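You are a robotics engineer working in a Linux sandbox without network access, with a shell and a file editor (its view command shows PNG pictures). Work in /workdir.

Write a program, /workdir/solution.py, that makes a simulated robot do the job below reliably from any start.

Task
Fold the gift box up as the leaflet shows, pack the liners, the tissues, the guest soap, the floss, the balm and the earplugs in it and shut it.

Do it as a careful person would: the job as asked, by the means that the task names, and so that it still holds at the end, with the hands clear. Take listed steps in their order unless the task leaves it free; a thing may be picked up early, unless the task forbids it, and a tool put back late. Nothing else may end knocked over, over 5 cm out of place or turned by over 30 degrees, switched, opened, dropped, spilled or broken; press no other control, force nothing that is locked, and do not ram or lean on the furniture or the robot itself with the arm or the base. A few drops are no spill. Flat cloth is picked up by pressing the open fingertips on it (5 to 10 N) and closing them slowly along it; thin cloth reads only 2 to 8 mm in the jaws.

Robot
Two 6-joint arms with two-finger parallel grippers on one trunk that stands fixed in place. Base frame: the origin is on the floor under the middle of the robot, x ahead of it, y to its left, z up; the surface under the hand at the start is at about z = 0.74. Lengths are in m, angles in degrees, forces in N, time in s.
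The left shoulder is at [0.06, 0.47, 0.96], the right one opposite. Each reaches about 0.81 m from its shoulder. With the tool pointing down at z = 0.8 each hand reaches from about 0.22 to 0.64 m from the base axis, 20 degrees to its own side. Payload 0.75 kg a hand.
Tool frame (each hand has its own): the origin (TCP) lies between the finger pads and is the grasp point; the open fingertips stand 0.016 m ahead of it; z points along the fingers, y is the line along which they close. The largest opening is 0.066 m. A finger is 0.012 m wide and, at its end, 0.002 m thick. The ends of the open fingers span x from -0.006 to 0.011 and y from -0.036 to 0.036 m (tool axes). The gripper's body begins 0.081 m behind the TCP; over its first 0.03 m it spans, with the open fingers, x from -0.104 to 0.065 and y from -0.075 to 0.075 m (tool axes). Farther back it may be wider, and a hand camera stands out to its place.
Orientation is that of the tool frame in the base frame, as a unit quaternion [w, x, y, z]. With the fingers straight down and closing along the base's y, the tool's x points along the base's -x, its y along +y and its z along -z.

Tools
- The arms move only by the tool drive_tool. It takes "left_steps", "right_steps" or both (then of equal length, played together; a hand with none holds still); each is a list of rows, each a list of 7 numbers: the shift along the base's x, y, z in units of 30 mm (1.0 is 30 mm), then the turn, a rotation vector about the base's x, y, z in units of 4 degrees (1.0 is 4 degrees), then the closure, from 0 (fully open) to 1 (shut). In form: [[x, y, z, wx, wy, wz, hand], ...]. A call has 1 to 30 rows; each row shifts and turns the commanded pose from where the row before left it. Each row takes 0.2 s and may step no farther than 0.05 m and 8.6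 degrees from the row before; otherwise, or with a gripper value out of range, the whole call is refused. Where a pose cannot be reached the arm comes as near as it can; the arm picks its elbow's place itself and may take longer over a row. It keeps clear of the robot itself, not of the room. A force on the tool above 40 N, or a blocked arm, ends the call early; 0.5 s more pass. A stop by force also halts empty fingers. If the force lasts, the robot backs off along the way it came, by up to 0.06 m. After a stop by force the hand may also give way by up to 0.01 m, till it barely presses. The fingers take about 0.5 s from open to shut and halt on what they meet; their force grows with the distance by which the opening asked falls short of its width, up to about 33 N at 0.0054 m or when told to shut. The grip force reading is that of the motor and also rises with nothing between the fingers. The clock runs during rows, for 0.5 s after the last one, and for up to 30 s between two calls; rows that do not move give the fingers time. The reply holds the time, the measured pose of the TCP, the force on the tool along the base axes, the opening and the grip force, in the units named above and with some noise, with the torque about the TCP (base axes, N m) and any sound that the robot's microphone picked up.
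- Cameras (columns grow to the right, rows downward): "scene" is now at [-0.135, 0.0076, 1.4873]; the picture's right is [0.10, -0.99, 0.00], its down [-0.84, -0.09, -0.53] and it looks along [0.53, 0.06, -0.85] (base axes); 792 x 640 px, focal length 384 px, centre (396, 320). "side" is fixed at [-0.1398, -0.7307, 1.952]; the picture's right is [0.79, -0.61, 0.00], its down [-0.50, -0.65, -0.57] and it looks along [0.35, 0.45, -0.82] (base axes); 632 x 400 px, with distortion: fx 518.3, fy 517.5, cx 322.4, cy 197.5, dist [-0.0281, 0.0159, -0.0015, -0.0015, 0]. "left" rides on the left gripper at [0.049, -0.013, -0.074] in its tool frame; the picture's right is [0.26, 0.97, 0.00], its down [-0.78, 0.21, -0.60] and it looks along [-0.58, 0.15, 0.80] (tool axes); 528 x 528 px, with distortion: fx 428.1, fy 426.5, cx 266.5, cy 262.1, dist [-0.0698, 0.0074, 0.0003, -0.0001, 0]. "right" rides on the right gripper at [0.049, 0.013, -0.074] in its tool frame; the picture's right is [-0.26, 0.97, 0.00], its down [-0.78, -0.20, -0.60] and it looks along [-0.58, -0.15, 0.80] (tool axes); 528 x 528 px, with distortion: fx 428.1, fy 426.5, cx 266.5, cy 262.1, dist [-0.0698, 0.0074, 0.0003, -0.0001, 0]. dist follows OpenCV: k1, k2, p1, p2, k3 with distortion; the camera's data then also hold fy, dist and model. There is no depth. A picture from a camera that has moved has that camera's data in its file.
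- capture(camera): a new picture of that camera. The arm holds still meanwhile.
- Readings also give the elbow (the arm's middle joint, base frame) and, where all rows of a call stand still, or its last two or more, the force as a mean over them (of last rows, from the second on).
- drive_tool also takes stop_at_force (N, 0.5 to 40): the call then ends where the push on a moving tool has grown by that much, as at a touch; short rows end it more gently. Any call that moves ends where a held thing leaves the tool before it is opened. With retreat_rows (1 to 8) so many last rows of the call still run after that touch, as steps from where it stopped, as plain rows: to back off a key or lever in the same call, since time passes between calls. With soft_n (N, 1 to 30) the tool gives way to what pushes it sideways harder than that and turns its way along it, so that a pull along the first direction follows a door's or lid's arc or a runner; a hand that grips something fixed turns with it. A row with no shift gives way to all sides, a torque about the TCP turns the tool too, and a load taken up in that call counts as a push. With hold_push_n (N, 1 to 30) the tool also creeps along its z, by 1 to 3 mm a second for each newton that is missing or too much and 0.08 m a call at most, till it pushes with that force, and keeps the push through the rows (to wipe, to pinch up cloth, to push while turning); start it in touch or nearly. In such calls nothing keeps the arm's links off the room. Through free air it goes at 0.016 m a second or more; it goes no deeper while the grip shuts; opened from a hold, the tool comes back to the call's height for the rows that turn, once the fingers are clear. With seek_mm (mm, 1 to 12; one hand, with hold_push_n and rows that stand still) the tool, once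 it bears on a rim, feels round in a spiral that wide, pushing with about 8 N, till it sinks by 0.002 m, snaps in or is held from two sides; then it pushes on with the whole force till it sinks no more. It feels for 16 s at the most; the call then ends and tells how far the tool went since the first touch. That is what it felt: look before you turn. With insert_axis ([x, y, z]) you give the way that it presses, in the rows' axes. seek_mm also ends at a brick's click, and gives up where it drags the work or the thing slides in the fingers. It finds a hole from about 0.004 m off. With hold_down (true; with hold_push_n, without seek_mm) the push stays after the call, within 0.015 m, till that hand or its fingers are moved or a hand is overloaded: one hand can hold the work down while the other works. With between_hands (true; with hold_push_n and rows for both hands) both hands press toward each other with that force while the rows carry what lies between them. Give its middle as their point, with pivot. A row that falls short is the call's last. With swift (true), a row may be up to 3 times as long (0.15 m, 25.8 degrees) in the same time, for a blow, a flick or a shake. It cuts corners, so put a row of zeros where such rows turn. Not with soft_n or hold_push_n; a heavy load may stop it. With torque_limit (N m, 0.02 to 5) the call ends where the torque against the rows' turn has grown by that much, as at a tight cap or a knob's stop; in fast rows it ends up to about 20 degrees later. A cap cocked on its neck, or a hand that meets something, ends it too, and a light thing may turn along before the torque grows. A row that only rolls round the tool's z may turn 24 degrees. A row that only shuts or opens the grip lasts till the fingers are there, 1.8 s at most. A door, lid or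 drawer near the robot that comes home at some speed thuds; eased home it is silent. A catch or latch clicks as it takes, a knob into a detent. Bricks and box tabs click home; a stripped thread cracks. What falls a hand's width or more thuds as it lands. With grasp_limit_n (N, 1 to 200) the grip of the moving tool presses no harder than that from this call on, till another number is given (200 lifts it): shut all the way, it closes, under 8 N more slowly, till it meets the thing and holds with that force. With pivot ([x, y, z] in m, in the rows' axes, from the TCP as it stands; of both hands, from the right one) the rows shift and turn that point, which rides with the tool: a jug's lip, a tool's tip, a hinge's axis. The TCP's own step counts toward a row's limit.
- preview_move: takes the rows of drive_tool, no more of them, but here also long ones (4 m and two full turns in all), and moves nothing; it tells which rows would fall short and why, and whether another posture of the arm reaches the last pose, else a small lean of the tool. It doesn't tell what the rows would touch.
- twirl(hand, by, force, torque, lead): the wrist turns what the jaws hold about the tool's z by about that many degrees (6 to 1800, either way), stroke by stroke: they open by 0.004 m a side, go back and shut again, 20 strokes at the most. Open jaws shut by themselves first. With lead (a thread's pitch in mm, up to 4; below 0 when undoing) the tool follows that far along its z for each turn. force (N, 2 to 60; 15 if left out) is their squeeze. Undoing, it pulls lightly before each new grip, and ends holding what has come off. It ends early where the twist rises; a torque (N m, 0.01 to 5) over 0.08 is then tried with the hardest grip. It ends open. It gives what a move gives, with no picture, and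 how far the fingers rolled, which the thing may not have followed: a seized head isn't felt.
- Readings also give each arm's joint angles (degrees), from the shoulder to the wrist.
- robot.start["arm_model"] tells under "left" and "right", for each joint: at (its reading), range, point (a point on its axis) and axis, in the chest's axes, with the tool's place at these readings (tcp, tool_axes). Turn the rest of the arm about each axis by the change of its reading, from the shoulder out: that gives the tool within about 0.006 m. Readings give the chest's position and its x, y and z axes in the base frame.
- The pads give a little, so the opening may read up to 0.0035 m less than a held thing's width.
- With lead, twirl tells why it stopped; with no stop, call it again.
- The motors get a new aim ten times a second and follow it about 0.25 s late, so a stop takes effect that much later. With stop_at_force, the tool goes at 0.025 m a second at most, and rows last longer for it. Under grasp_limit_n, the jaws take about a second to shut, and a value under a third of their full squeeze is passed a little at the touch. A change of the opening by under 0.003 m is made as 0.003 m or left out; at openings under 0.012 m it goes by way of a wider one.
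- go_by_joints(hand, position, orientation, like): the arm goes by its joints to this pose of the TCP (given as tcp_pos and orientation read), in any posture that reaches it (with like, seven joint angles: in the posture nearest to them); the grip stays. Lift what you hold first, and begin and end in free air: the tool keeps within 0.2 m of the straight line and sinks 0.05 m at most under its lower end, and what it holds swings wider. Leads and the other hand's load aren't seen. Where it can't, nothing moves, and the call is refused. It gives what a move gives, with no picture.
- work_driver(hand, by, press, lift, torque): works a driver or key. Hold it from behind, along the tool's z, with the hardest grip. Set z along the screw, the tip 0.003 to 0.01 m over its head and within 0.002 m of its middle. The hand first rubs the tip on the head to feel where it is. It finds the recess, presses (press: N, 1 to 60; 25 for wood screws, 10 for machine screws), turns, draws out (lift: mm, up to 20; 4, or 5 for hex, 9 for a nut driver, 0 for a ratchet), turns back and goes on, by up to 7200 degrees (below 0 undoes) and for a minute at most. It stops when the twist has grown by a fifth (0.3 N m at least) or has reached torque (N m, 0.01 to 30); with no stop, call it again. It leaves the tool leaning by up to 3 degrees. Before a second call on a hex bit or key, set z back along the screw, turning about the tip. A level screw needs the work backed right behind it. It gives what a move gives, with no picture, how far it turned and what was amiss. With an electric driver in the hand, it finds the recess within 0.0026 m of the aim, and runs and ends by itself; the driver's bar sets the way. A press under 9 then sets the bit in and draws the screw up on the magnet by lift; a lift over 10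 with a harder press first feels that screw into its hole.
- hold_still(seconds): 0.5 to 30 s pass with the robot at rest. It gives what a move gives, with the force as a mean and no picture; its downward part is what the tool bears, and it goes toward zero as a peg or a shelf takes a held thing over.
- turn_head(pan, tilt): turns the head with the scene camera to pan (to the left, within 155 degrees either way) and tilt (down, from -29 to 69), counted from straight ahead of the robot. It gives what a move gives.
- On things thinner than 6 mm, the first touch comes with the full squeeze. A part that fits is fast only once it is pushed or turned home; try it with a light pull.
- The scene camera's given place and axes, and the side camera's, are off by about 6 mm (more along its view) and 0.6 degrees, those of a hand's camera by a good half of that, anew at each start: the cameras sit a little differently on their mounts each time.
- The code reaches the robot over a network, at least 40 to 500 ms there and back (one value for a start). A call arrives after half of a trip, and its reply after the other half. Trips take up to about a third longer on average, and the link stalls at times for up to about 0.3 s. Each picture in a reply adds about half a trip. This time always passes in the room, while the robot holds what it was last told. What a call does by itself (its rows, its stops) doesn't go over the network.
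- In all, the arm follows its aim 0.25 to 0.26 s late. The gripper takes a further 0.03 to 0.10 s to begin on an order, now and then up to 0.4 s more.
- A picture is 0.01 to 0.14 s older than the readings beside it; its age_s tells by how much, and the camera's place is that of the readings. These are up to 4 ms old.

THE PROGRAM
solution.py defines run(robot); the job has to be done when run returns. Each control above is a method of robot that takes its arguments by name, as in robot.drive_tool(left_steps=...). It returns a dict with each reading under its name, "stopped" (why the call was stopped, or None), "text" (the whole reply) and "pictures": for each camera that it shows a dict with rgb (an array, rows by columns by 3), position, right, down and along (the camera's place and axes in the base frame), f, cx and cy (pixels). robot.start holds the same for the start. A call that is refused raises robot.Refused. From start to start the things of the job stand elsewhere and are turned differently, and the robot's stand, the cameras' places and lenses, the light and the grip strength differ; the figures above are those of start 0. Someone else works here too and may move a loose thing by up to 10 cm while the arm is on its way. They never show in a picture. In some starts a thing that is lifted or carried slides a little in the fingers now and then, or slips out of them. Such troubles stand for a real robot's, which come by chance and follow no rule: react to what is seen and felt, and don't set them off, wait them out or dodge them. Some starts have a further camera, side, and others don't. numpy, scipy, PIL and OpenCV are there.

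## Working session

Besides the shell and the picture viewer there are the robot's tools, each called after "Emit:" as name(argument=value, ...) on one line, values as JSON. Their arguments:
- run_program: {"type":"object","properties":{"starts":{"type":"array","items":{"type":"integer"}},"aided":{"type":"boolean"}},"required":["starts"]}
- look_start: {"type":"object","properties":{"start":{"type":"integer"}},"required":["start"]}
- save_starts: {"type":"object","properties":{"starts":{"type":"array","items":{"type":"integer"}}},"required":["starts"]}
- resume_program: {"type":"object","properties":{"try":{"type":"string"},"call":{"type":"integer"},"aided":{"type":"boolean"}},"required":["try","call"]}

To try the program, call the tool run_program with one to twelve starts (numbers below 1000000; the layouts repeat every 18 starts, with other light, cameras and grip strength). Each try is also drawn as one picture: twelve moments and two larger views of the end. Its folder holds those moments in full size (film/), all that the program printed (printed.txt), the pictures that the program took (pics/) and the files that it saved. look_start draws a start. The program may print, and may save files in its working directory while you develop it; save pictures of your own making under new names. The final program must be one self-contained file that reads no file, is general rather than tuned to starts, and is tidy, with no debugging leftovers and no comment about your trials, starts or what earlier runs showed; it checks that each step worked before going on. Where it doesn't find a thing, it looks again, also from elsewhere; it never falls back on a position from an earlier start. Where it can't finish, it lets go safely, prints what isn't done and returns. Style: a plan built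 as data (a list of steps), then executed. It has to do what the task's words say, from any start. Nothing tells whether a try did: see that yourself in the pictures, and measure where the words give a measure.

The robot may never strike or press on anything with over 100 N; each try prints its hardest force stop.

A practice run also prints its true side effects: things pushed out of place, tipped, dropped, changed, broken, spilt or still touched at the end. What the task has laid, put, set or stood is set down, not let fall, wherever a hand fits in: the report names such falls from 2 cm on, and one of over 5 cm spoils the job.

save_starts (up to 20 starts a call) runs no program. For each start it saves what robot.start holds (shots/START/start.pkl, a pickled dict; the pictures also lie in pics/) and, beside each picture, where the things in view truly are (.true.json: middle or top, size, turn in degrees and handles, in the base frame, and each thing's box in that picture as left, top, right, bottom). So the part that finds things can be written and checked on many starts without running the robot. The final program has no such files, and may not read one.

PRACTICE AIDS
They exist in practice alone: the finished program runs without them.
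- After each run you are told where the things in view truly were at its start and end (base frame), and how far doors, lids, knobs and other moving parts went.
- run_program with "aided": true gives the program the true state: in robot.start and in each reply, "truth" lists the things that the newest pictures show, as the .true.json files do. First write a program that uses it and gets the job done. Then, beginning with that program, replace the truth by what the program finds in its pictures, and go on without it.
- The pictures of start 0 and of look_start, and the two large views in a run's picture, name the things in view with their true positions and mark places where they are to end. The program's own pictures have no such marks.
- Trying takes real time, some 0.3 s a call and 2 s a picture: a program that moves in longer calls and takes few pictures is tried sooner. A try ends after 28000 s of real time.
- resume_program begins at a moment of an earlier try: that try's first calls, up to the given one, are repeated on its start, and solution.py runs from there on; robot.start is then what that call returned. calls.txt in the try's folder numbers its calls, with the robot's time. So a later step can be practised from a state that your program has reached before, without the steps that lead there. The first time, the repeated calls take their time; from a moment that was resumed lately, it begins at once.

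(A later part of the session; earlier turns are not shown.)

```bash
cd /workdir; ls; ls src; wc -l src/*; cat mk.sh; cat src/a_geometry.py src/b_arms.py
```

```text
allv.pkl
cal_003_start13.pkl
cal_003_start16.pkl
cal_003_start6.pkl
dev.py
exp.py
kin.py
lg
lib0.py
mk.sh
off.py
pics
runs
sheet.py
shots
show.py
solution.py
src
start0
t1.py
t10.py
t11.py
t12.py
t13.py
t14.py
t15.py
t16.py
t2.py
t20.py
t21.py
t22.py
t23.py
t24.py
t25.py
t26.py
t3.py
t4.py
t5.py
t6.py
t7.py
t8.py
t9.py
v
a_geometry.py
b_arms.py
c_box.py
d_sight.py
e_hands.py
f_job.py
x_dev.py
  107 src/a_geometry.py
  252 src/b_arms.py
  128 src/c_box.py
  195 src/d_sight.py
   76 src/e_hands.py
  354 src/f_job.py
  147 src/x_dev.py
 1259 total
#!/bin/bash
cd /workdir; cat src/[a-w]_*.py src/x_dev.py $1 > solution.py; python3 -c "import solution"
import itertools
import re

import cv2
import numpy as np
from scipy.ndimage import gaussian_filter, map_coordinates
from scipy.optimize import least_squares
from scipy.spatial import cKDTree
from scipy.spatial.transform import Rotation

# ---------------------------------------------------------------- geometry

MM = 1e-3
TABLE = 0.74
UP = np.array([0.0, 0.0, 1.0])
DOWN = np.diag([-1.0, 1.0, -1.0])


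class Trouble(Exception):
    """A step did not work and could not be put right."""


def unit(v):
    v = np.asarray(v, float)
    return v / (np.linalg.norm(v, axis=-1, keepdims=True) + 1e-12)


def turn(axis, degrees):
    """Rotation matrix about a unit axis."""
    x, y, z = axis
    c, s = np.cos(np.radians(degrees)), np.sin(np.radians(degrees))
    k = 1 - c
    return np.array([[c + x * x * k, x * y * k - z * s, x * z * k + y * s],
                     [x * y * k + z * s, c + y * y * k, y * z * k - x * s],
                     [x * z * k - y * s, y * z * k + x * s, c + z * z * k]])


def rot_x(degrees):
    return turn((1, 0, 0), degrees)


def rot_y(degrees):
    return turn((0, 1, 0), degrees)


def rot_z(degrees):
    return turn((0, 0, 1), degrees)


def from_vector(degrees):
    size = float(np.linalg.norm(degrees))
    return turn(np.asarray(degrees) / size, size) if size > 1e-12 else np.eye(3)


def to_vector(matrix):
    return Rotation.from_matrix(matrix).as_rotvec(degrees=True)


def wrap(degrees, period=360.0):
    return (degrees + period / 2) % period - period / 2


def span(first, last, step):
    return np.linspace(first, last, int(np.ceil(abs(last - first) / step)) + 1)


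class Pose:
    """A frame: its origin p and its axes, the columns of R."""

    def __init__(self, p=(0, 0, 0), R=None):
        self.p = np.array(p, float)
        self.R = np.eye(3) if R is None else np.array(R, float)

    def __matmul__(self, other):
        return Pose(self.p + self.R @ other.p, self.R @ other.R)

    def __call__(self, points):
        return np.asarray(points, float) @ self.R.T + self.p

    def inverse(self):
        return Pose(-self.R.T @ self.p, self.R.T)

    def shifted(self, by):
        return Pose(self.p + by, self.R)

    def toward(self, other, share):
        swing = to_vector(other.R @ self.R.T)
        return Pose(self.p + share * (other.p - self.p), from_vector(share * swing) @ self.R)

    def gap(self, other):
        """Distance and angle to another frame."""
        return np.linalg.norm(other.p - self.p), np.linalg.norm(to_vector(other.R @ self.R.T))


def about(point, axis, degrees):
    """The motion that turns about a line."""
    R = turn(axis, degrees)
    return Pose(np.asarray(point) - R @ point, R)


def on_table(x, y, yaw):
    return Pose((x, y, TABLE), rot_z(yaw))


def yaw_of(pose):
    return np.degrees(np.arctan2(pose.R[1, 0], pose.R[0, 0]))


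# -------------------------------------------------------------------- arms

UPPER_ARM = np.array([0.0596, 0.0, 0.3])
FOREARM, WRIST_TO_TCP = 0.3, 0.1998
JOINT_RANGE = np.array([[-175, 175], [-104, 70], [2, 178], [-175, 175], [-105, 126], [-175, 175]])
SAG = np.array([0.0, 0.21, 0.09, 1.1, 0.9, 0.0])           # degrees per N m of gravity load
FRICTION = np.array([0.19, 0.38, 0.42, 0.22, 0.28, 0.2])   # dead band in degrees, unloaded
FRICTION_PER_LOAD = np.array([0.0, 0.12, 0.0, 0.0, 0.0, 0.0])
FLEX = np.array([0.0, 0.0, 0.0, 0.25, 0.3, 0.0])           # unread bending, degrees per N m
YIELD = np.array([0.37, 0.22, 0.12, 0.65, 0.5, 1.0])       # degrees per N m that the hand exerts
OPENING = 0.066
FINGERTIP = np.array([2.6, 33.1, 16.5]) * MM               # middle of an open finger's end


class Aim:
    """What a hand is to do: its pose, the gap of its fingers, and the force with which it pushes."""

    def __init__(self, pose, gap, push=(0, 0, 0)):
        self.pose, self.gap, self.push = pose, gap, np.array(push, float)

    def toward(self, other, share):
        return Aim(self.pose.toward(other.pose, share), other.gap, self.push + share * (other.push - self.push))

    def shifted(self, by):
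        return Aim(self.pose.shifted(by), self.gap, self.push)

    def pushing(self, push):
        return Aim(self.pose, self.gap, push)

    def opened(self, gap):
        return Aim(self.pose, gap, self.push)

    def rows_to(self, other, step, swing):
        distance, angle = self.pose.gap(other.pose)
        return max(1, int(np.ceil(max(distance / step, angle / swing, np.linalg.norm(other.push - self.push) / 4) - 1e-6)))


class Arm:
    """One arm's kinematics, the errors of its readings, and what it was last told."""

    def __init__(self, name):
        self.name = name
        self.side = s = 1 if name == 'left' else -1
        self.shoulder = np.array([0.06, 0.47 * s, 0.96])
        axes = [[0.2558 * s, 0.9667, 0], [-0.7755, 0.2052 * s, -0.597], [-0.5771, 0.1526 * s, 0.8023]]
        self.drawn_mount = Pose((0.0485, -0.0129 * s, -0.0741), Rotation.from_matrix(np.transpose(axes)).as_matrix())
        self.errors = np.zeros(17)      # joint offsets; camera turn and shift; base shift and tilt (degrees, mm)
        self.joints = np.zeros(6)       # as last read
        self.told = Pose()              # the commanded pose, in the robot's own terms
        self.sure = False               # whether that pose is known exactly
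        self.aim = Aim(Pose(), OPENING)
        self.meant = np.zeros(6)        # joint angles that the last command was to bring about
        self.drift = np.zeros(6)        # the way each joint last moved
        self.gap = OPENING
        self.force = np.zeros(3)

    def chain(self, q):
        """Points on the joints' axes, the axes, and the tool's pose."""
        s = self.side
        R = rot_z(-s * q[0])
        axes = [np.array([0, 0, -s]), R[:, 1], R[:, 1]]
        R = R @ rot_y(q[1])
        elbow = self.shoulder + R @ UPPER_ARM
        R = R @ rot_y(q[2])
        wrist = elbow + FOREARM * R[:, 2]
        axes.append(-s * R[:, 2])
        R = R @ rot_z(-s * q[3])
        axes.append(R[:, 1])
        R = R @ rot_y(q[4]) @ rot_z(-s * q[5])
        axes.append(-s * R[:, 2])
        points = np.array([self.shoulder, self.shoulder, elbow, wrist, wrist, wrist])
        return points, np.array(axes), Pose(wrist + WRIST_TO_TCP * R[:, 2], R)

    def forward(self, q):
        return self.chain(q)[2]

    def inverse(self, pose):
        """Elbow-up joint angles for a pose; a pose out of reach gives the stretched arm."""
        s = self.side
        w = pose.p - WRIST_TO_TCP * pose.R[:, 2] - self.shoulder
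        a, b = np.linalg.norm(UPPER_ARM), FOREARM
        d = min(np.linalg.norm(w), a + b - 1e-6)
        heading = np.degrees(np.arctan2(w[1], w[0]))
        upper = np.arctan2(np.hypot(w[0], w[1]), w[2]) - np.arccos((a * a + d * d - b * b) / (2 * a * d))
        fore = np.degrees(upper + np.pi - np.arccos((a * a + b * b - d * d) / (2 * a * b)))
        lift = np.degrees(upper - np.arctan2(UPPER_ARM[0], UPPER_ARM[2]))
        M = (rot_z(heading) @ rot_y(fore)).T @ pose.R
        roll = np.degrees(np.arctan2(M[1, 2], M[0, 2]))
        bend = np.degrees(np.arccos(np.clip(M[2, 2], -1, 1)))
        spin = np.degrees(np.arctan2(M[2, 1], -M[2, 0]))
        return np.array([-s * heading, lift, fore - lift, -s * roll, bend, -s * spin])

    def slack(self, pose):
        """How much farther the arm could stretch at this pose."""
        wrist = pose.p - WRIST_TO_TCP * pose.R[:, 2]
        return np.linalg.norm(UPPER_ARM) + FOREARM - np.linalg.norm(wrist - self.shoulder)

    def loads(self, q):
        """Gravity's torque on each joint."""
        points, axes, tool = self.chain(q)
        shoulder, elbow, wrist = points[1], points[2], points[3]
        places = np.array([0.3 * shoulder + 0.7 * elbow, 0.65 * elbow + 0.35 * wrist, 0.15 * elbow + 0.85 * wrist,
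                           wrist + 0.05 * tool.R[:, 2], wrist + 0.115 * tool.R[:, 2]])
        weights = 9.81 * np.array([0.79, 0.32, 0.41, 0.115, 0.55])
        torques = np.zeros(6)
        for j in range(1, 6):
            lever = weights[j - 1:] @ (places[j - 1:] - points[j])
            torques[j] = axes[j][1] * lever[0] - axes[j][0] * lever[1]
        return torques

    def true_pose(self, q, errors=None):
        errors = self.errors if errors is None else errors
        return self.base(errors) @ self.forward(q + errors[:6] + FLEX * self.loads(q))

    def base(self, errors):
        return Pose(self.shoulder + errors[12:15] * MM, from_vector([*errors[15:], 0])) @ Pose(-self.shoulder)

    def mount(self, errors=None):
        errors = self.errors if errors is None else errors
        return Pose(self.drawn_mount.p + errors[9:12] * MM, from_vector(errors[6:9]) @ self.drawn_mount.R)

    def joints_for(self, pose):
        """The readings at which the tool truly has this pose."""
        q = self.inverse(self.base(self.errors).inverse() @ pose)
        return q - self.errors[:6] - FLEX * self.loads(q)

    def reaches(self, pose, margin=2.0):
        q = self.joints_for(pose)
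        inside = np.all(q > JOINT_RANGE[:, 0] + margin) and np.all(q < JOINT_RANGE[:, 1] - margin)
        return bool(inside and self.slack(pose) > 0.004 and q[2] > 20 and q[4] > 5)

    def follows(self, aims):
        """Whether the arm can go through these aims without turning its wrist over."""
        rolls = [self.joints_for(aim.pose)[5] for aim in aims]
        return all(self.reaches(aim.pose) for aim in aims) and np.abs(np.diff(rolls)).max(initial=0) < 90

    @property
    def pose(self):
        return self.true_pose(self.joints)

    def command_for(self, aim):
        """The command that brings an aim about against sag, friction and the arm's give."""
        q = self.joints_for(aim.pose)
        moves = np.abs(q - self.meant) > 0.03
        self.drift = np.where(moves, np.sign(q - self.meant), self.drift)
        self.meant = np.where(moves, q, self.meant)
        load = self.loads(q)
        points, axes, tool = self.chain(q)
        effort = np.cross(axes, tool(FINGERTIP * [1, 0, 1]) - points) @ aim.push
        return self.forward(q + self.drift * (FRICTION + FRICTION_PER_LOAD * np.abs(load)) - SAG * load + YIELD * effort)

    def way_to(self, aim, height):
        """A way through free air to a place over an aim, with the TCP no lower than a height."""
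        start, end = [Aim(Pose([*a.pose.p[:2], max(a.pose.p[2], height)], a.pose.R), a.gap) for a in (self.aim, aim)]
        first, last = self.joints_for(start.pose), self.joints_for(end.pose)
        shares = np.linspace(0, 1, int(start.pose.gap(end.pose)[1] > 60) * 3 + 2)[1:-1]
        between = [Aim(Pose(start.toward(end, share).pose.p, self.true_pose(first + share * (last - first)).R), end.gap) for share in shares]
        return [start] * int(start.pose.p[2] > self.aim.pose.p[2] + MM) + between + [end]

    def read(self, reply):
        w, x, y, z = reply[self.name + '_orientation']
        pose = Pose(reply[self.name + '_tcp_pos'], Rotation.from_quat([x, y, z, w]).as_matrix())
        self.joints = self.refined(np.delete(np.array(reply[self.name + '_joint angles'], float), 2), pose)
        self.gap = reply[self.name + '_finger_gap']
        self.force = np.array(reply[self.name + '_wrist_force'], float)

    def refined(self, q, pose):
        """Joint angles near q that give the tool's reading, which has more digits than theirs."""
        for _ in range(2):
            points, axes, tool = self.chain(q)
            jacobian = np.vstack([np.cross(axes, tool.p - points).T * np.pi / 180 / MM, axes.T * 2])
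            miss = np.r_[(pose.p - tool.p) / MM, to_vector(pose.R @ tool.R.T) * 2]
            q = q + np.linalg.solve(jacobian.T @ jacobian + 0.01 * np.eye(6), jacobian.T @ miss)
        return q


class Body:
    """Moves both arms through true poses."""

    def __init__(self, robot):
        self.robot = robot
        self.arms = {name: Arm(name) for name in ('left', 'right')}
        self.left, self.right = self.arms['left'], self.arms['right']
        self.reply, self.stops, self.clicks = None, [], 0
        self.take(robot.start)

    def take(self, reply):
        self.reply = reply
        self.clicks += reply.get('text', '').count('click')
        for arm in self.arms.values():
            arm.read(reply)
        return reply

    def send_to(self, arm, pose):
        """A move by the joints, after which the commanded pose is known exactly."""
        x, y, z, w = Rotation.from_matrix(pose.R).as_quat()
        self.take(self.robot.go_by_joints(hand=arm.name, position=[float(v) for v in pose.p],
                                          orientation=[float(v) for v in (w, x, y, z)]))
        arm.told, arm.sure = pose, True
        self.start_afresh(arm)

    @staticmethod
    def start_afresh(arm):
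        arm.aim, arm.meant, arm.drift = Aim(arm.pose, arm.aim.gap), arm.joints.copy(), np.zeros(6)

    def move(self, ways, step=0.03, swing=6.5, **options):
        """Takes the hands through their aims side by side. An aim may be given as (aim, step) for its own pace."""
        stages, last = [], {arm: arm.aim for arm in ways}
        for i in range(max(len(way) for way in ways.values())):
            legs = {}
            for arm, way in ways.items():
                aim = way[i] if i < len(way) else last[arm]
                legs[arm] = (last[arm], *(aim if isinstance(aim, tuple) else (aim, step)))
            count = max(start.rows_to(end, pace, swing) for start, end, pace in legs.values())
            stages += [{arm: start.toward(end, k / count) for arm, (start, end, _) in legs.items()} for k in range(1, count + 1)]
            last = stages[-1]
        for _ in range(4):
            stages = self.play(stages, options)
            if not stages:
                return
        raise Trouble('the card keeps slipping from the fingers')

    def play(self, stages, options):
        """Drives through the stages. Gives those that are left where the fingers merely lost touch with something."""
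        rows, owners = {arm: [] for arm in stages[0]}, []
        for i, stage in enumerate(stages):
            owners += [i] * self.add_rows(rows, stage)
        for begin in range(0, len(owners), 30):
            reply = self.take(self.robot.drive_tool(**{arm.name + '_steps': rows[arm][begin:begin + 30] for arm in rows}, **options))
            why = reply['stopped'] or next((line for line in reply['text'].splitlines() if 'out of reach' in line), None)
            if why:
                self.stops.append(why)
                for arm in rows:
                    arm.told, arm.sure = arm.forward(arm.joints), False
                row = re.search(r'row (\d+)', why)
                if not row or 'left the tool' not in why:
                    raise Trouble('an arm was stopped: ' + why)
                return stages[owners[min(begin + int(row.group(1)) - 1, len(owners) - 1)]:]
        return []

    @staticmethod
    def add_rows(rows, aims):
        commands = {arm: arm.command_for(aim) for arm, aim in aims.items()}
        count = max(int(max(np.divide(arm.told.gap(command), (0.048, 8.4)))) + 1 for arm, command in commands.items())
        for arm, command in commands.items():
            shift = (command.p - arm.told.p) / 0.03 / count
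            swing = to_vector(command.R @ arm.told.R.T) / 4 / count
            closure = np.clip(1 - aims[arm].gap / OPENING, 0, 1)
            rows[arm] += [[float(v) for v in (*shift, *swing, closure)]] * count
            arm.told, arm.aim = command, aims[arm]
        return count
```

```bash
cd /workdir; cat src/c_box.py src/e_hands.py src/x_dev.py
```

```text
# ----------------------------------------------------------------- the box
# Box frame: origin on the table under the floor's middle, y toward the front wall, z up.
# Side +1 is the one at +x. Outlines are those of the flat blank, in mm.

CARD = 3 * MM
HALF_WIDTH, HALF_DEPTH, HEIGHT = 101.5 * MM, 76.5 * MM, 51 * MM


def mirrored(half):
    return half + [(-x, y) for x, y in half[::-1]]


def make_panels():
    """Each panel's parent, a point on its crease, the crease's axis, and its outline."""
    panels = {
        'floor': (None, (0, 0), (1, 0), mirrored([(101.5, -76.5), (101.5, 76.5)])),
        'front': ('floor', (0, 76.5), (1, 0), mirrored([(103, 76.5), (103, 126.8)])),
        'rim': ('front', (0, 126.8), (1, 0), mirrored([(99, 126.8), (99, 133.3)])),
        'inner': ('rim', (0, 133.3), (1, 0), mirrored([(99, 133.3), (96.1, 182.3), (73.5, 182.3), (72, 185.3),
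                                                       (40, 185.3), (38.5, 182.3)])),
        'back': ('floor', (0, -76.5), (-1, 0), mirrored([(102.5, -127), (102.5, -76.5)])),
        'lid': ('back', (0, -127), (-1, 0), mirrored([(98, -270.5), (98, -127)])),
        'flap': ('lid', (0, -270.5), (-1, 0), mirrored([(80.8, -312.3), (93, -270.5)])),
    }
    for s, sign in ((1, '+'), (-1, '-')):
        def half(outline):
            return [(s * x, y) for x, y in outline][::s]
        panels['side' + sign] = ('floor', (s * 101.5, 0), (0, -s), half([(101.5, -73.5), (152, -73.5), (152, 73.5), (101.5, 73.5)]))
        panels['front ear' + sign] = ('side' + sign, (0, 73.5), (1, 0),
                                      half([(105, 73.5), (150.1, 73.5), (150.1, 113.7), (140, 133.8), (105, 133.8)]))
        panels['back ear' + sign] = ('side' + sign, (0, -73.5), (-1, 0),
                                     half([(105, -131), (140, -131), (150.1, -111), (150.1, -73.5), (105, -73.5)]))
        panels['wing' + sign] = ('lid', (s * 98, 0), (0, -s), half([(98, -263), (139.5, -247.2), (139.5, -180), (131.5, -162.5),
                                                                    (122, -147), (112, -137.3), (98, -131.5)]))
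    return {name: (parent, np.array([*point, 0]) * MM + UP * CARD / 2, np.array([*axis, 0.0]),
                   np.c_[np.array(outline) * MM, np.full(len(outline), CARD / 2)])
            for name, (parent, point, axis, outline) in panels.items()}


PANELS = make_panels()
SLOTS = [np.array([(37.7, 68.3), (37.7, 72.8), (74.4, 72.8), (74.4, 68.3)])[::s] * [s * MM, MM] for s in (1, -1)]


class Box:
    """Where the box lies and how far each crease is folded."""

    def __init__(self, pose, folds=None):
        self.pose = pose
        self.folds = {name: 0.0 for name in PANELS}
        self.folds.update(folds or {})

    def changed(self, folds):
        return Box(self.pose, {**self.folds, **folds})

    def frames(self):
        """For each panel, the motion from the flat blank's coordinates to the base frame."""
        frames = {}
        for name, (parent, point, axis, _) in PANELS.items():
            frames[name] = frames[parent] @ about(point, axis, self.folds[name]) if parent else self.pose
        return frames

    def raised_points(self):
        points = np.vstack([frame(PANEL_POINTS[name]) for name, frame in self.frames().items()])
        return points[points[:, 2] > TABLE + 8 * MM]


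def panel_points(outline, pitch=8 * MM):
    """Points all over a panel."""
    low, high = outline.min(0), outline.max(0)
    grid = np.stack(np.meshgrid(span(low[0], high[0], pitch), span(low[1], high[1], pitch), low[2]), -1).reshape(-1, 3)
    contour = (outline[:, :2] / MM).astype(np.float32)
    return grid[[cv2.pointPolygonTest(contour, tuple(point[:2] / MM), True) > -1 for point in grid]]


PANEL_POINTS = {name: panel_points(panel[3]) for name, panel in PANELS.items()}


def flat_mask(resolution, margin=0.04):
    """The flat blank as a picture from above, and the box coordinates of its first pixel."""
    corner = np.array([-0.152, -0.313]) - margin
    size = np.ceil((np.array([0.304, 0.499]) + 2 * margin) / resolution).astype(int)
    mask = np.zeros(size[::-1], np.uint8)
    for _, _, _, outline in PANELS.values():
        cv2.fillPoly(mask, [np.round((outline[:, :2] - corner) / resolution * 16).astype(np.int32)], 1, shift=4)
    return mask, corner


def flat_edges():
    """Points along the flat blank's cut edges, with their outward normals."""
    mask, corner = flat_mask(0.5 * MM)
    points, normals = [], []
    for outline in [panel[3][:, :2] for panel in PANELS.values()] + SLOTS:
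        for a, b in zip(outline, np.roll(outline, -1, 0)):
            length = np.linalg.norm(b - a)
            normal = unit([b[1] - a[1], a[0] - b[0]])
            for along in np.arange(3 * MM, length - 2.9 * MM, 5 * MM):
                point = a + unit(b - a) * along
                column, row = np.round((point + 5 * MM * normal - corner) / (0.5 * MM)).astype(int)
                if not mask[row, column] or any(outline is slot for slot in SLOTS):
                    points.append([*point, CARD])
                    normals.append([*normal, 0])
    return np.array(points), np.array(normals)


FLAT_EDGES = flat_edges()



class Crease:
    """A place on a panel's crease, and the arcs that the panel sweeps about it."""

    def __init__(self, box, name, along=0.0):
        parent, point, axis, _ = PANELS[name]
        frame = box.frames()[parent]
        self.origin = frame(point + np.abs(axis) * along)
        self.axis, self.inward = frame.R @ axis, frame.R[:, 2]
        self.out = np.cross(self.inward, self.axis)

    def radial(self, angle):
        return turn(self.axis, angle) @ self.out

    def tangent(self, angle):
        return turn(self.axis, angle) @ self.inward

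    def outside(self, angle, radius):
        """A point on the panel's outer face."""
        return self.origin + radius * self.radial(angle) - CARD / 2 * self.tangent(angle)

# ------------------------------------------------------------ hand postures

TIP_WIDTH, TIP_THICKNESS = 9.6 * MM, 2 * MM


def hand_axes(closing, lean=(0, 0, 0)):
    """Tool axes: closing along a level direction, the wrist leaning by a level vector of so many degrees."""
    closing = unit(closing)
    upright = np.array([np.cross(closing, -UP), closing, -UP]).T
    return from_vector(np.cross(UP, lean)) @ upright


def fingertip_at(point, R, finger=0, gap=0.0, push=(0, 0, 0), flank=0):
    """The aim that has a finger's end over a point, its lowest corner level with it.

    finger is +1 or -1 along the tool's y, flank likewise along its x; 0 means the middle."""
    middle = R @ [FINGERTIP[0] + flank * TIP_WIDTH / 2, finger * gap / 2, FINGERTIP[2]]
    drop = (abs(R[2, 0]) + flank * R[2, 0]) * TIP_WIDTH / 2 + max(0.0, -R[2, 1] * finger if finger else abs(R[2, 1])) * TIP_THICKNESS
    return Aim(Pose(np.asarray(point) - middle + UP * drop, R), gap, push)


def reaching_axes(arm, point, least=0.0, swing=0.0, flip=1, closing=None):
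    """Tool axes that lean toward the arm's shoulder, or so many degrees beside it, just enough to reach a point."""
    inward = rot_z(swing) @ unit((arm.shoulder - point) * [1, 1, 0])
    for lean in np.arange(least, 50.0, 1.5):
        R = hand_axes(flip * (np.cross(inward, UP) if closing is None else closing), inward * lean)
        pose = fingertip_at(point, R).pose
        if arm.slack(pose) > 0.02 and arm.joints_for(pose)[1] < JOINT_RANGE[1, 1] - 3:
            break
    return R


# The gripper's rail, depth camera, hand camera and wrist, as ranges along the tool's axes.
GRIPPER = np.array([[[-25, 25], [-75, 75], [-111, -81]], [[-104, 0], [-25, 25], [-140, -81]],
                    [[0, 65], [-30, 30], [-110, -62]], [[-35, 35], [-45, 45], [-230, -111]]]) * MM
GRIPPER_POINTS = np.vstack([np.stack(np.meshgrid(*[span(*extent, 0.015) for extent in part]), -1).reshape(-1, 3) for part in GRIPPER])
DECK_FRONT, DECK_TOP = 0.18, 0.833


def hand_points(aim):
    """Points all over a gripper and its fingers."""
    fingers = [[x, s * (aim.gap / 2 + y), FINGERTIP[2] - h] for h in np.arange(0, 0.098, 0.008) for s in (1, -1)
               for x in (max(-0.002 - 0.371 * h, -0.018), min(0.0074 + 0.2 * h, 0.018)) for y in (0, TIP_THICKNESS + 0.43 * h)]
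    return aim.pose(np.vstack([GRIPPER_POINTS, fingers]))


def deck_clearance(points):
    return np.hypot(np.maximum(points[:, 0] - DECK_FRONT, 0), np.maximum(points[:, 2] - DECK_TOP, 0)).min()


def aim_of(leg):
    return leg[0] if isinstance(leg, tuple) else leg


def holding_aim(arm, spots, other_way, card):
    """Of the ways to press with both fingertips on one of the spots, each given with the widest gap
    that it allows, one that keeps clear of the other hand and the raised card."""
    other = cKDTree(np.vstack([hand_points(aim_of(leg)) for leg in other_way]))
    card = cKDTree(card) if len(card) else other
    best = (-np.inf, None)
    for rank, (spot, gap) in enumerate(spots):
        for swing, flip, least in itertools.product((0, -15, 15, -30, 30, -50, 50), (1, -1), (12, 24, 36)):
            aim = fingertip_at(spot, reaching_axes(arm, spot, least, swing, flip), gap=gap)
            if not arm.follows([aim, aim.shifted(UP * 0.09)]):
                continue
            points = hand_points(aim)
            room = min(other.query(points, distance_upper_bound=0.04)[0].min() / 0.035,
                       card.query(np.vstack([points, points + UP * 0.03]), distance_upper_bound=0.02)[0].min() / 0.013,
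                       deck_clearance(points) / 0.015, (points[:len(GRIPPER_POINTS), 2].min() - TABLE) / 0.025, 1.0)
            score = room - 0.03 * rank - 0.0005 * abs(swing) - 0.02 * (flip < 0) - 0.001 * least
            if score > best[0]:
                best = (score, aim)
    if best[0] < 0:
        raise Trouble('the box cannot be held where it lies')
    return best[1]

# ---- development harness
import pickle, os, time, sys
np.set_printoptions(precision=1, suppress=True, linewidth=200)
_log = None
def log(*a):
    global _log
    _log = _log or open('log.txt', 'w')
    print(*a, file=_log, flush=True)

class Counting:
    def __init__(self, robot, n=0):
        self.robot, self.n, self.start, self.Refused, self.truth = robot, n, robot.start, robot.Refused, None
    def __getattr__(self, name):
        def call(**k):
            r = getattr(self.robot, name)(**k); self.n += 1
            if 'truth' in r: self.truth = r['truth']
            odd = [l for l in r.get('text', '').splitlines() if not re.match(r'(clock|left|right|chest|head pan|stops so far)', l)]
            if odd and name != 'capture': log('   #%d %s:' % (self.n, name), ' | '.join(odd)[:300])
            return r
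        return call

def save(body, name, **more):
    S = dict(n=body.robot.n, arms={k: dict(a.__dict__) for k, a in body.arms.items()}, **more)
    def plain(o):
        if isinstance(o, Pose): return ('Pose', o.p, o.R)
        if isinstance(o, Aim): return ('Aim', plain(o.pose), o.gap, o.push)
        if isinstance(o, Box): return ('Box', plain(o.pose), o.folds)
        if isinstance(o, dict): return {k: plain(v) for k, v in o.items()}
        return o
    pickle.dump(plain(S), open(name + '.pkl', 'wb')); log('saved', name, 'at call', body.robot.n)

def unplain(o):
    if isinstance(o, tuple) and len(o) and isinstance(o[0], str) and o[0] == 'Pose': return Pose(o[1], o[2])
    if isinstance(o, tuple) and len(o) and isinstance(o[0], str) and o[0] == 'Box': return Box(unplain(o[1]), o[2])
    if isinstance(o, tuple) and len(o) and isinstance(o[0], str) and o[0] == 'Aim': return Aim(unplain(o[1]), o[2], o[3])
    if isinstance(o, dict): return {k: unplain(v) for k, v in o.items()}
    return o

def restore(robot, path):
    S = unplain(pickle.load(open('/workdir/runs/' + path + '.pkl', 'rb')))
    body = Body.__new__(Body); body.robot = Counting(robot, S['n']); body.stops = []; body.clicks = 0
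    body.arms = {k: Arm(k) for k in S['arms']}; body.left, body.right = body.arms['left'], body.arms['right']
    for k, a in body.arms.items(): a.__dict__.update(S['arms'][k]); a.aim = a.aim if isinstance(a.aim, Aim) else Aim(a.aim, OPENING)
    return body, S

SHORT = {'front wall': 'front', 'wall top': 'rim', 'inner wall': 'inner', 'back wall': 'back', 'lid': 'lid', 'lid flap': 'flap'}
for _w, _s in (('left', '+'), ('right', '-')):
    SHORT.update({_w + ' side': 'side' + _s, _w + ' front ear': 'front ear' + _s, _w + ' back ear': 'back ear' + _s, _w + ' lid wing': 'wing' + _s})

def true_state(body):
    T = {t['name']: t for t in body.robot.truth or []}
    folds = {SHORT[n[9:]]: t['now'] for n, t in T.items() if 'now' in t}
    return T.get('gift box'), folds

def peek(body, tag='', cams=('scene',)):
    folds = {}; b = None
    for c in cams:
        body.robot.capture(camera=c); bb, f = true_state(body); folds.update(f); b = bb or b
    log(tag, 'call', body.robot.n, 'box', b and (b['centre'], b['yaw'], b['tilt']), {k: v for k, v in folds.items() if abs(v) > 0.5})
    return folds

def look(body, arm):
    p = Picture(body.robot.capture(camera=arm.name)['pictures'][arm.name]); p.arm = arm
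    p.joints = arm.refined(arm.joints, p.given @ arm.drawn_mount.inverse()); p.pose = arm.true_pose(p.joints) @ arm.mount()
    return p

def dev_calibrate(body, count=7):
    blank, _ = search_blank(Picture(body.robot.start['pictures']['scene']))
    parks = {a: Pose((0.33, 0.42 * a.side, 1.02), DOWN) for a in body.arms.values()}
    for a in parks: body.send_to(a, parks[a])
    rng = np.random.default_rng(1); views = []; fing = {}; arms = list(body.arms.values())
    for arm in (body.right, body.left):
        k = 0
        while k < count:
            R = from_vector(np.r_[rng.uniform(-40, 40, 2), 0]) @ rot_z(rng.uniform(-90, 90) - arm.side * 30) @ DOWN
            cam = Pose((0, 0, 0), R) @ arm.mount()
            if cam.R[2, 2] > -0.65: continue
            tgt = blank([rng.uniform(-.07, .07), rng.uniform(0.05, 0.13), 0])
            pose = Pose(tgt - cam.R[:, 2] * (rng.uniform(0.2, 0.33) if k > 1 else .34) - cam.p, R); q = arm.joints_for(pose); p = pose.p
            if not arm.reaches(pose) or q[2] < 35 or not 25 < q[4] < 112 or abs(q[3]) > 70 or abs(q[5]) > 130 or p[2] < .83 or not .28 < p[0] < .47 or not .27 < (p - .2 * R[:, 2])[0] < .5: continue
            body.move({arm: [Aim(pose, OPENING)] * 3}); pic = look(body, arm)
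            m, miss = match_flat(pic, blank, (60, 45, 30, 20, 12, 6, 3, 2) if k < 2 else (25, 12, 6, 3, 2))
            log(arm.name, 'servo', (arm.pose.p - pose.p) / MM, 'miss', miss)
            if miss < .4: views.append((pic, m)); k += 1; blank, ms = calibrate(arms, views, blank, fing)
        pics = [v[0] for v in views if v[0].arm is arm]; fing[arm] = (pics[0], match_fingers(arm, pics))
        body.move({arm: [Aim(parks[arm], OPENING)]})
    blank, ms = calibrate(arms, views, blank, fing); log(np.array(ms) * 10, blank.p / MM, yaw_of(blank)); log(body.left.errors, body.right.errors)
    return blank


def tip(arm, finger=0):
    return arm.pose([FINGERTIP[0], finger * arm.gap / 2, FINGERTIP[2]])

def true_box(body, box, cams=('scene',), tag=''):
    T = {}
    for c in cams:
        body.robot.capture(camera=c); T.update({t['name']: t for t in body.robot.truth})
    folds = {SHORT[n[9:]]: t['now'] for n, t in T.items() if 'now' in t}
    new = box.changed(folds); b = T.get('gift box')
    if b:
        pts = [(SHORT[n[9:]], np.array(t['centre'])) for n, t in T.items() if 'now' in t]
        fr = Box(Pose(), new.folds).frames()
        def mid(n): o = PANELS[n][3]; return fr[n]((o.min(0) + o.max(0)) / 2)
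        pts = [(mid(n), c) for n, c in pts if n in ('front', 'back', 'lid', 'flap', 'side+', 'side-', 'rim')] + [(np.zeros(3), np.array(b['centre']))] * 2
        y0 = wrap(b['yaw'] + 180)
        x = least_squares(lambda v: np.r_[np.concatenate([(on_table(*v)(m) - c)[:2] / MM for m, c in pts]), v[2] - y0], [*b['centre'][:2], y0], loss='soft_l1').x
        new.pose = on_table(*x)
    log(tag, 'call', body.robot.n, 'box', new.pose.p[:2] / MM, round(yaw_of(new.pose), 1), 'tilt', b and b['tilt'], {k: v for k, v in folds.items() if abs(v) > 0.5})
    return new

def clearance(a, b):
    A, B = hand_points(a), hand_points(b)
    return round(cKDTree(A).query(B)[0].min() / MM), round(deck_clearance(np.vstack([A, B])) / MM)

WR = []
class DevJob(Job):
    cams = ('scene',)
    def move(self, ways, **o):
        n = max(len(w) for w in ways.values()); cs = []
        for i in range(n):
            g = lambda arm: (lambda a: a[0] if isinstance(a, tuple) else a)(ways[arm][min(i, len(ways[arm]) - 1)]) if arm in ways else arm.aim
            cs.append(clearance(g(self.left), g(self.right)))
        cs = np.array(cs)
        if cs.min() < 12: log('   CLOSE hands/deck', cs.min(0), 'at', cs.argmin(0), 'of', n)
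        for arm, w in ways.items():
            bad = [i for i, a in enumerate(w) if not arm.reaches((a[0] if isinstance(a, tuple) else a).pose)]
            if bad: log('   UNREACHABLE', arm.name, bad)
        n = len(self.body.stops)
        try: self.body.move(ways, **o)
        finally:
            for w in self.body.stops[n:]: log('   STOP', w[:150])
            r = self.body.reply
            WR.append({k: (a.joints.copy(), a.force.copy(), np.array(r[k + '_moment']), a.inverse(a.told), a.sure) for k, a in self.body.arms.items()})
            pickle.dump(WR, open('wr.pkl', 'wb'))
    def note(self, tag, cams=None):
        L, R = self.left, self.right
        log('  ', tag, 't', round(self.body.reply['clock']), 'L', (L.pose.p - L.aim.pose.p) / MM, L.force, round(L.gap / MM), 'R', (R.pose.p - R.aim.pose.p) / MM, R.force, round(R.gap / MM),
            [l for l in self.body.reply['text'].splitlines() if 'sound' in l.lower() or 'click' in l.lower()])
        return true_box(self.body, self.box, cams or self.cams, '     ')
    def see(self, tag='', cams=None):
        self.box = true_box(self.body, self.box, cams or self.cams, tag)
    def save(self, name): save(self.body, name, box=self.box)
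def resume(robot, path):
    body, S = restore(robot, path); return DevJob(body, S['box'])

def errs(j): log('   err', *[(a.pose.p - a.aim.pose.p) / MM for a in (j.left, j.right)])
```

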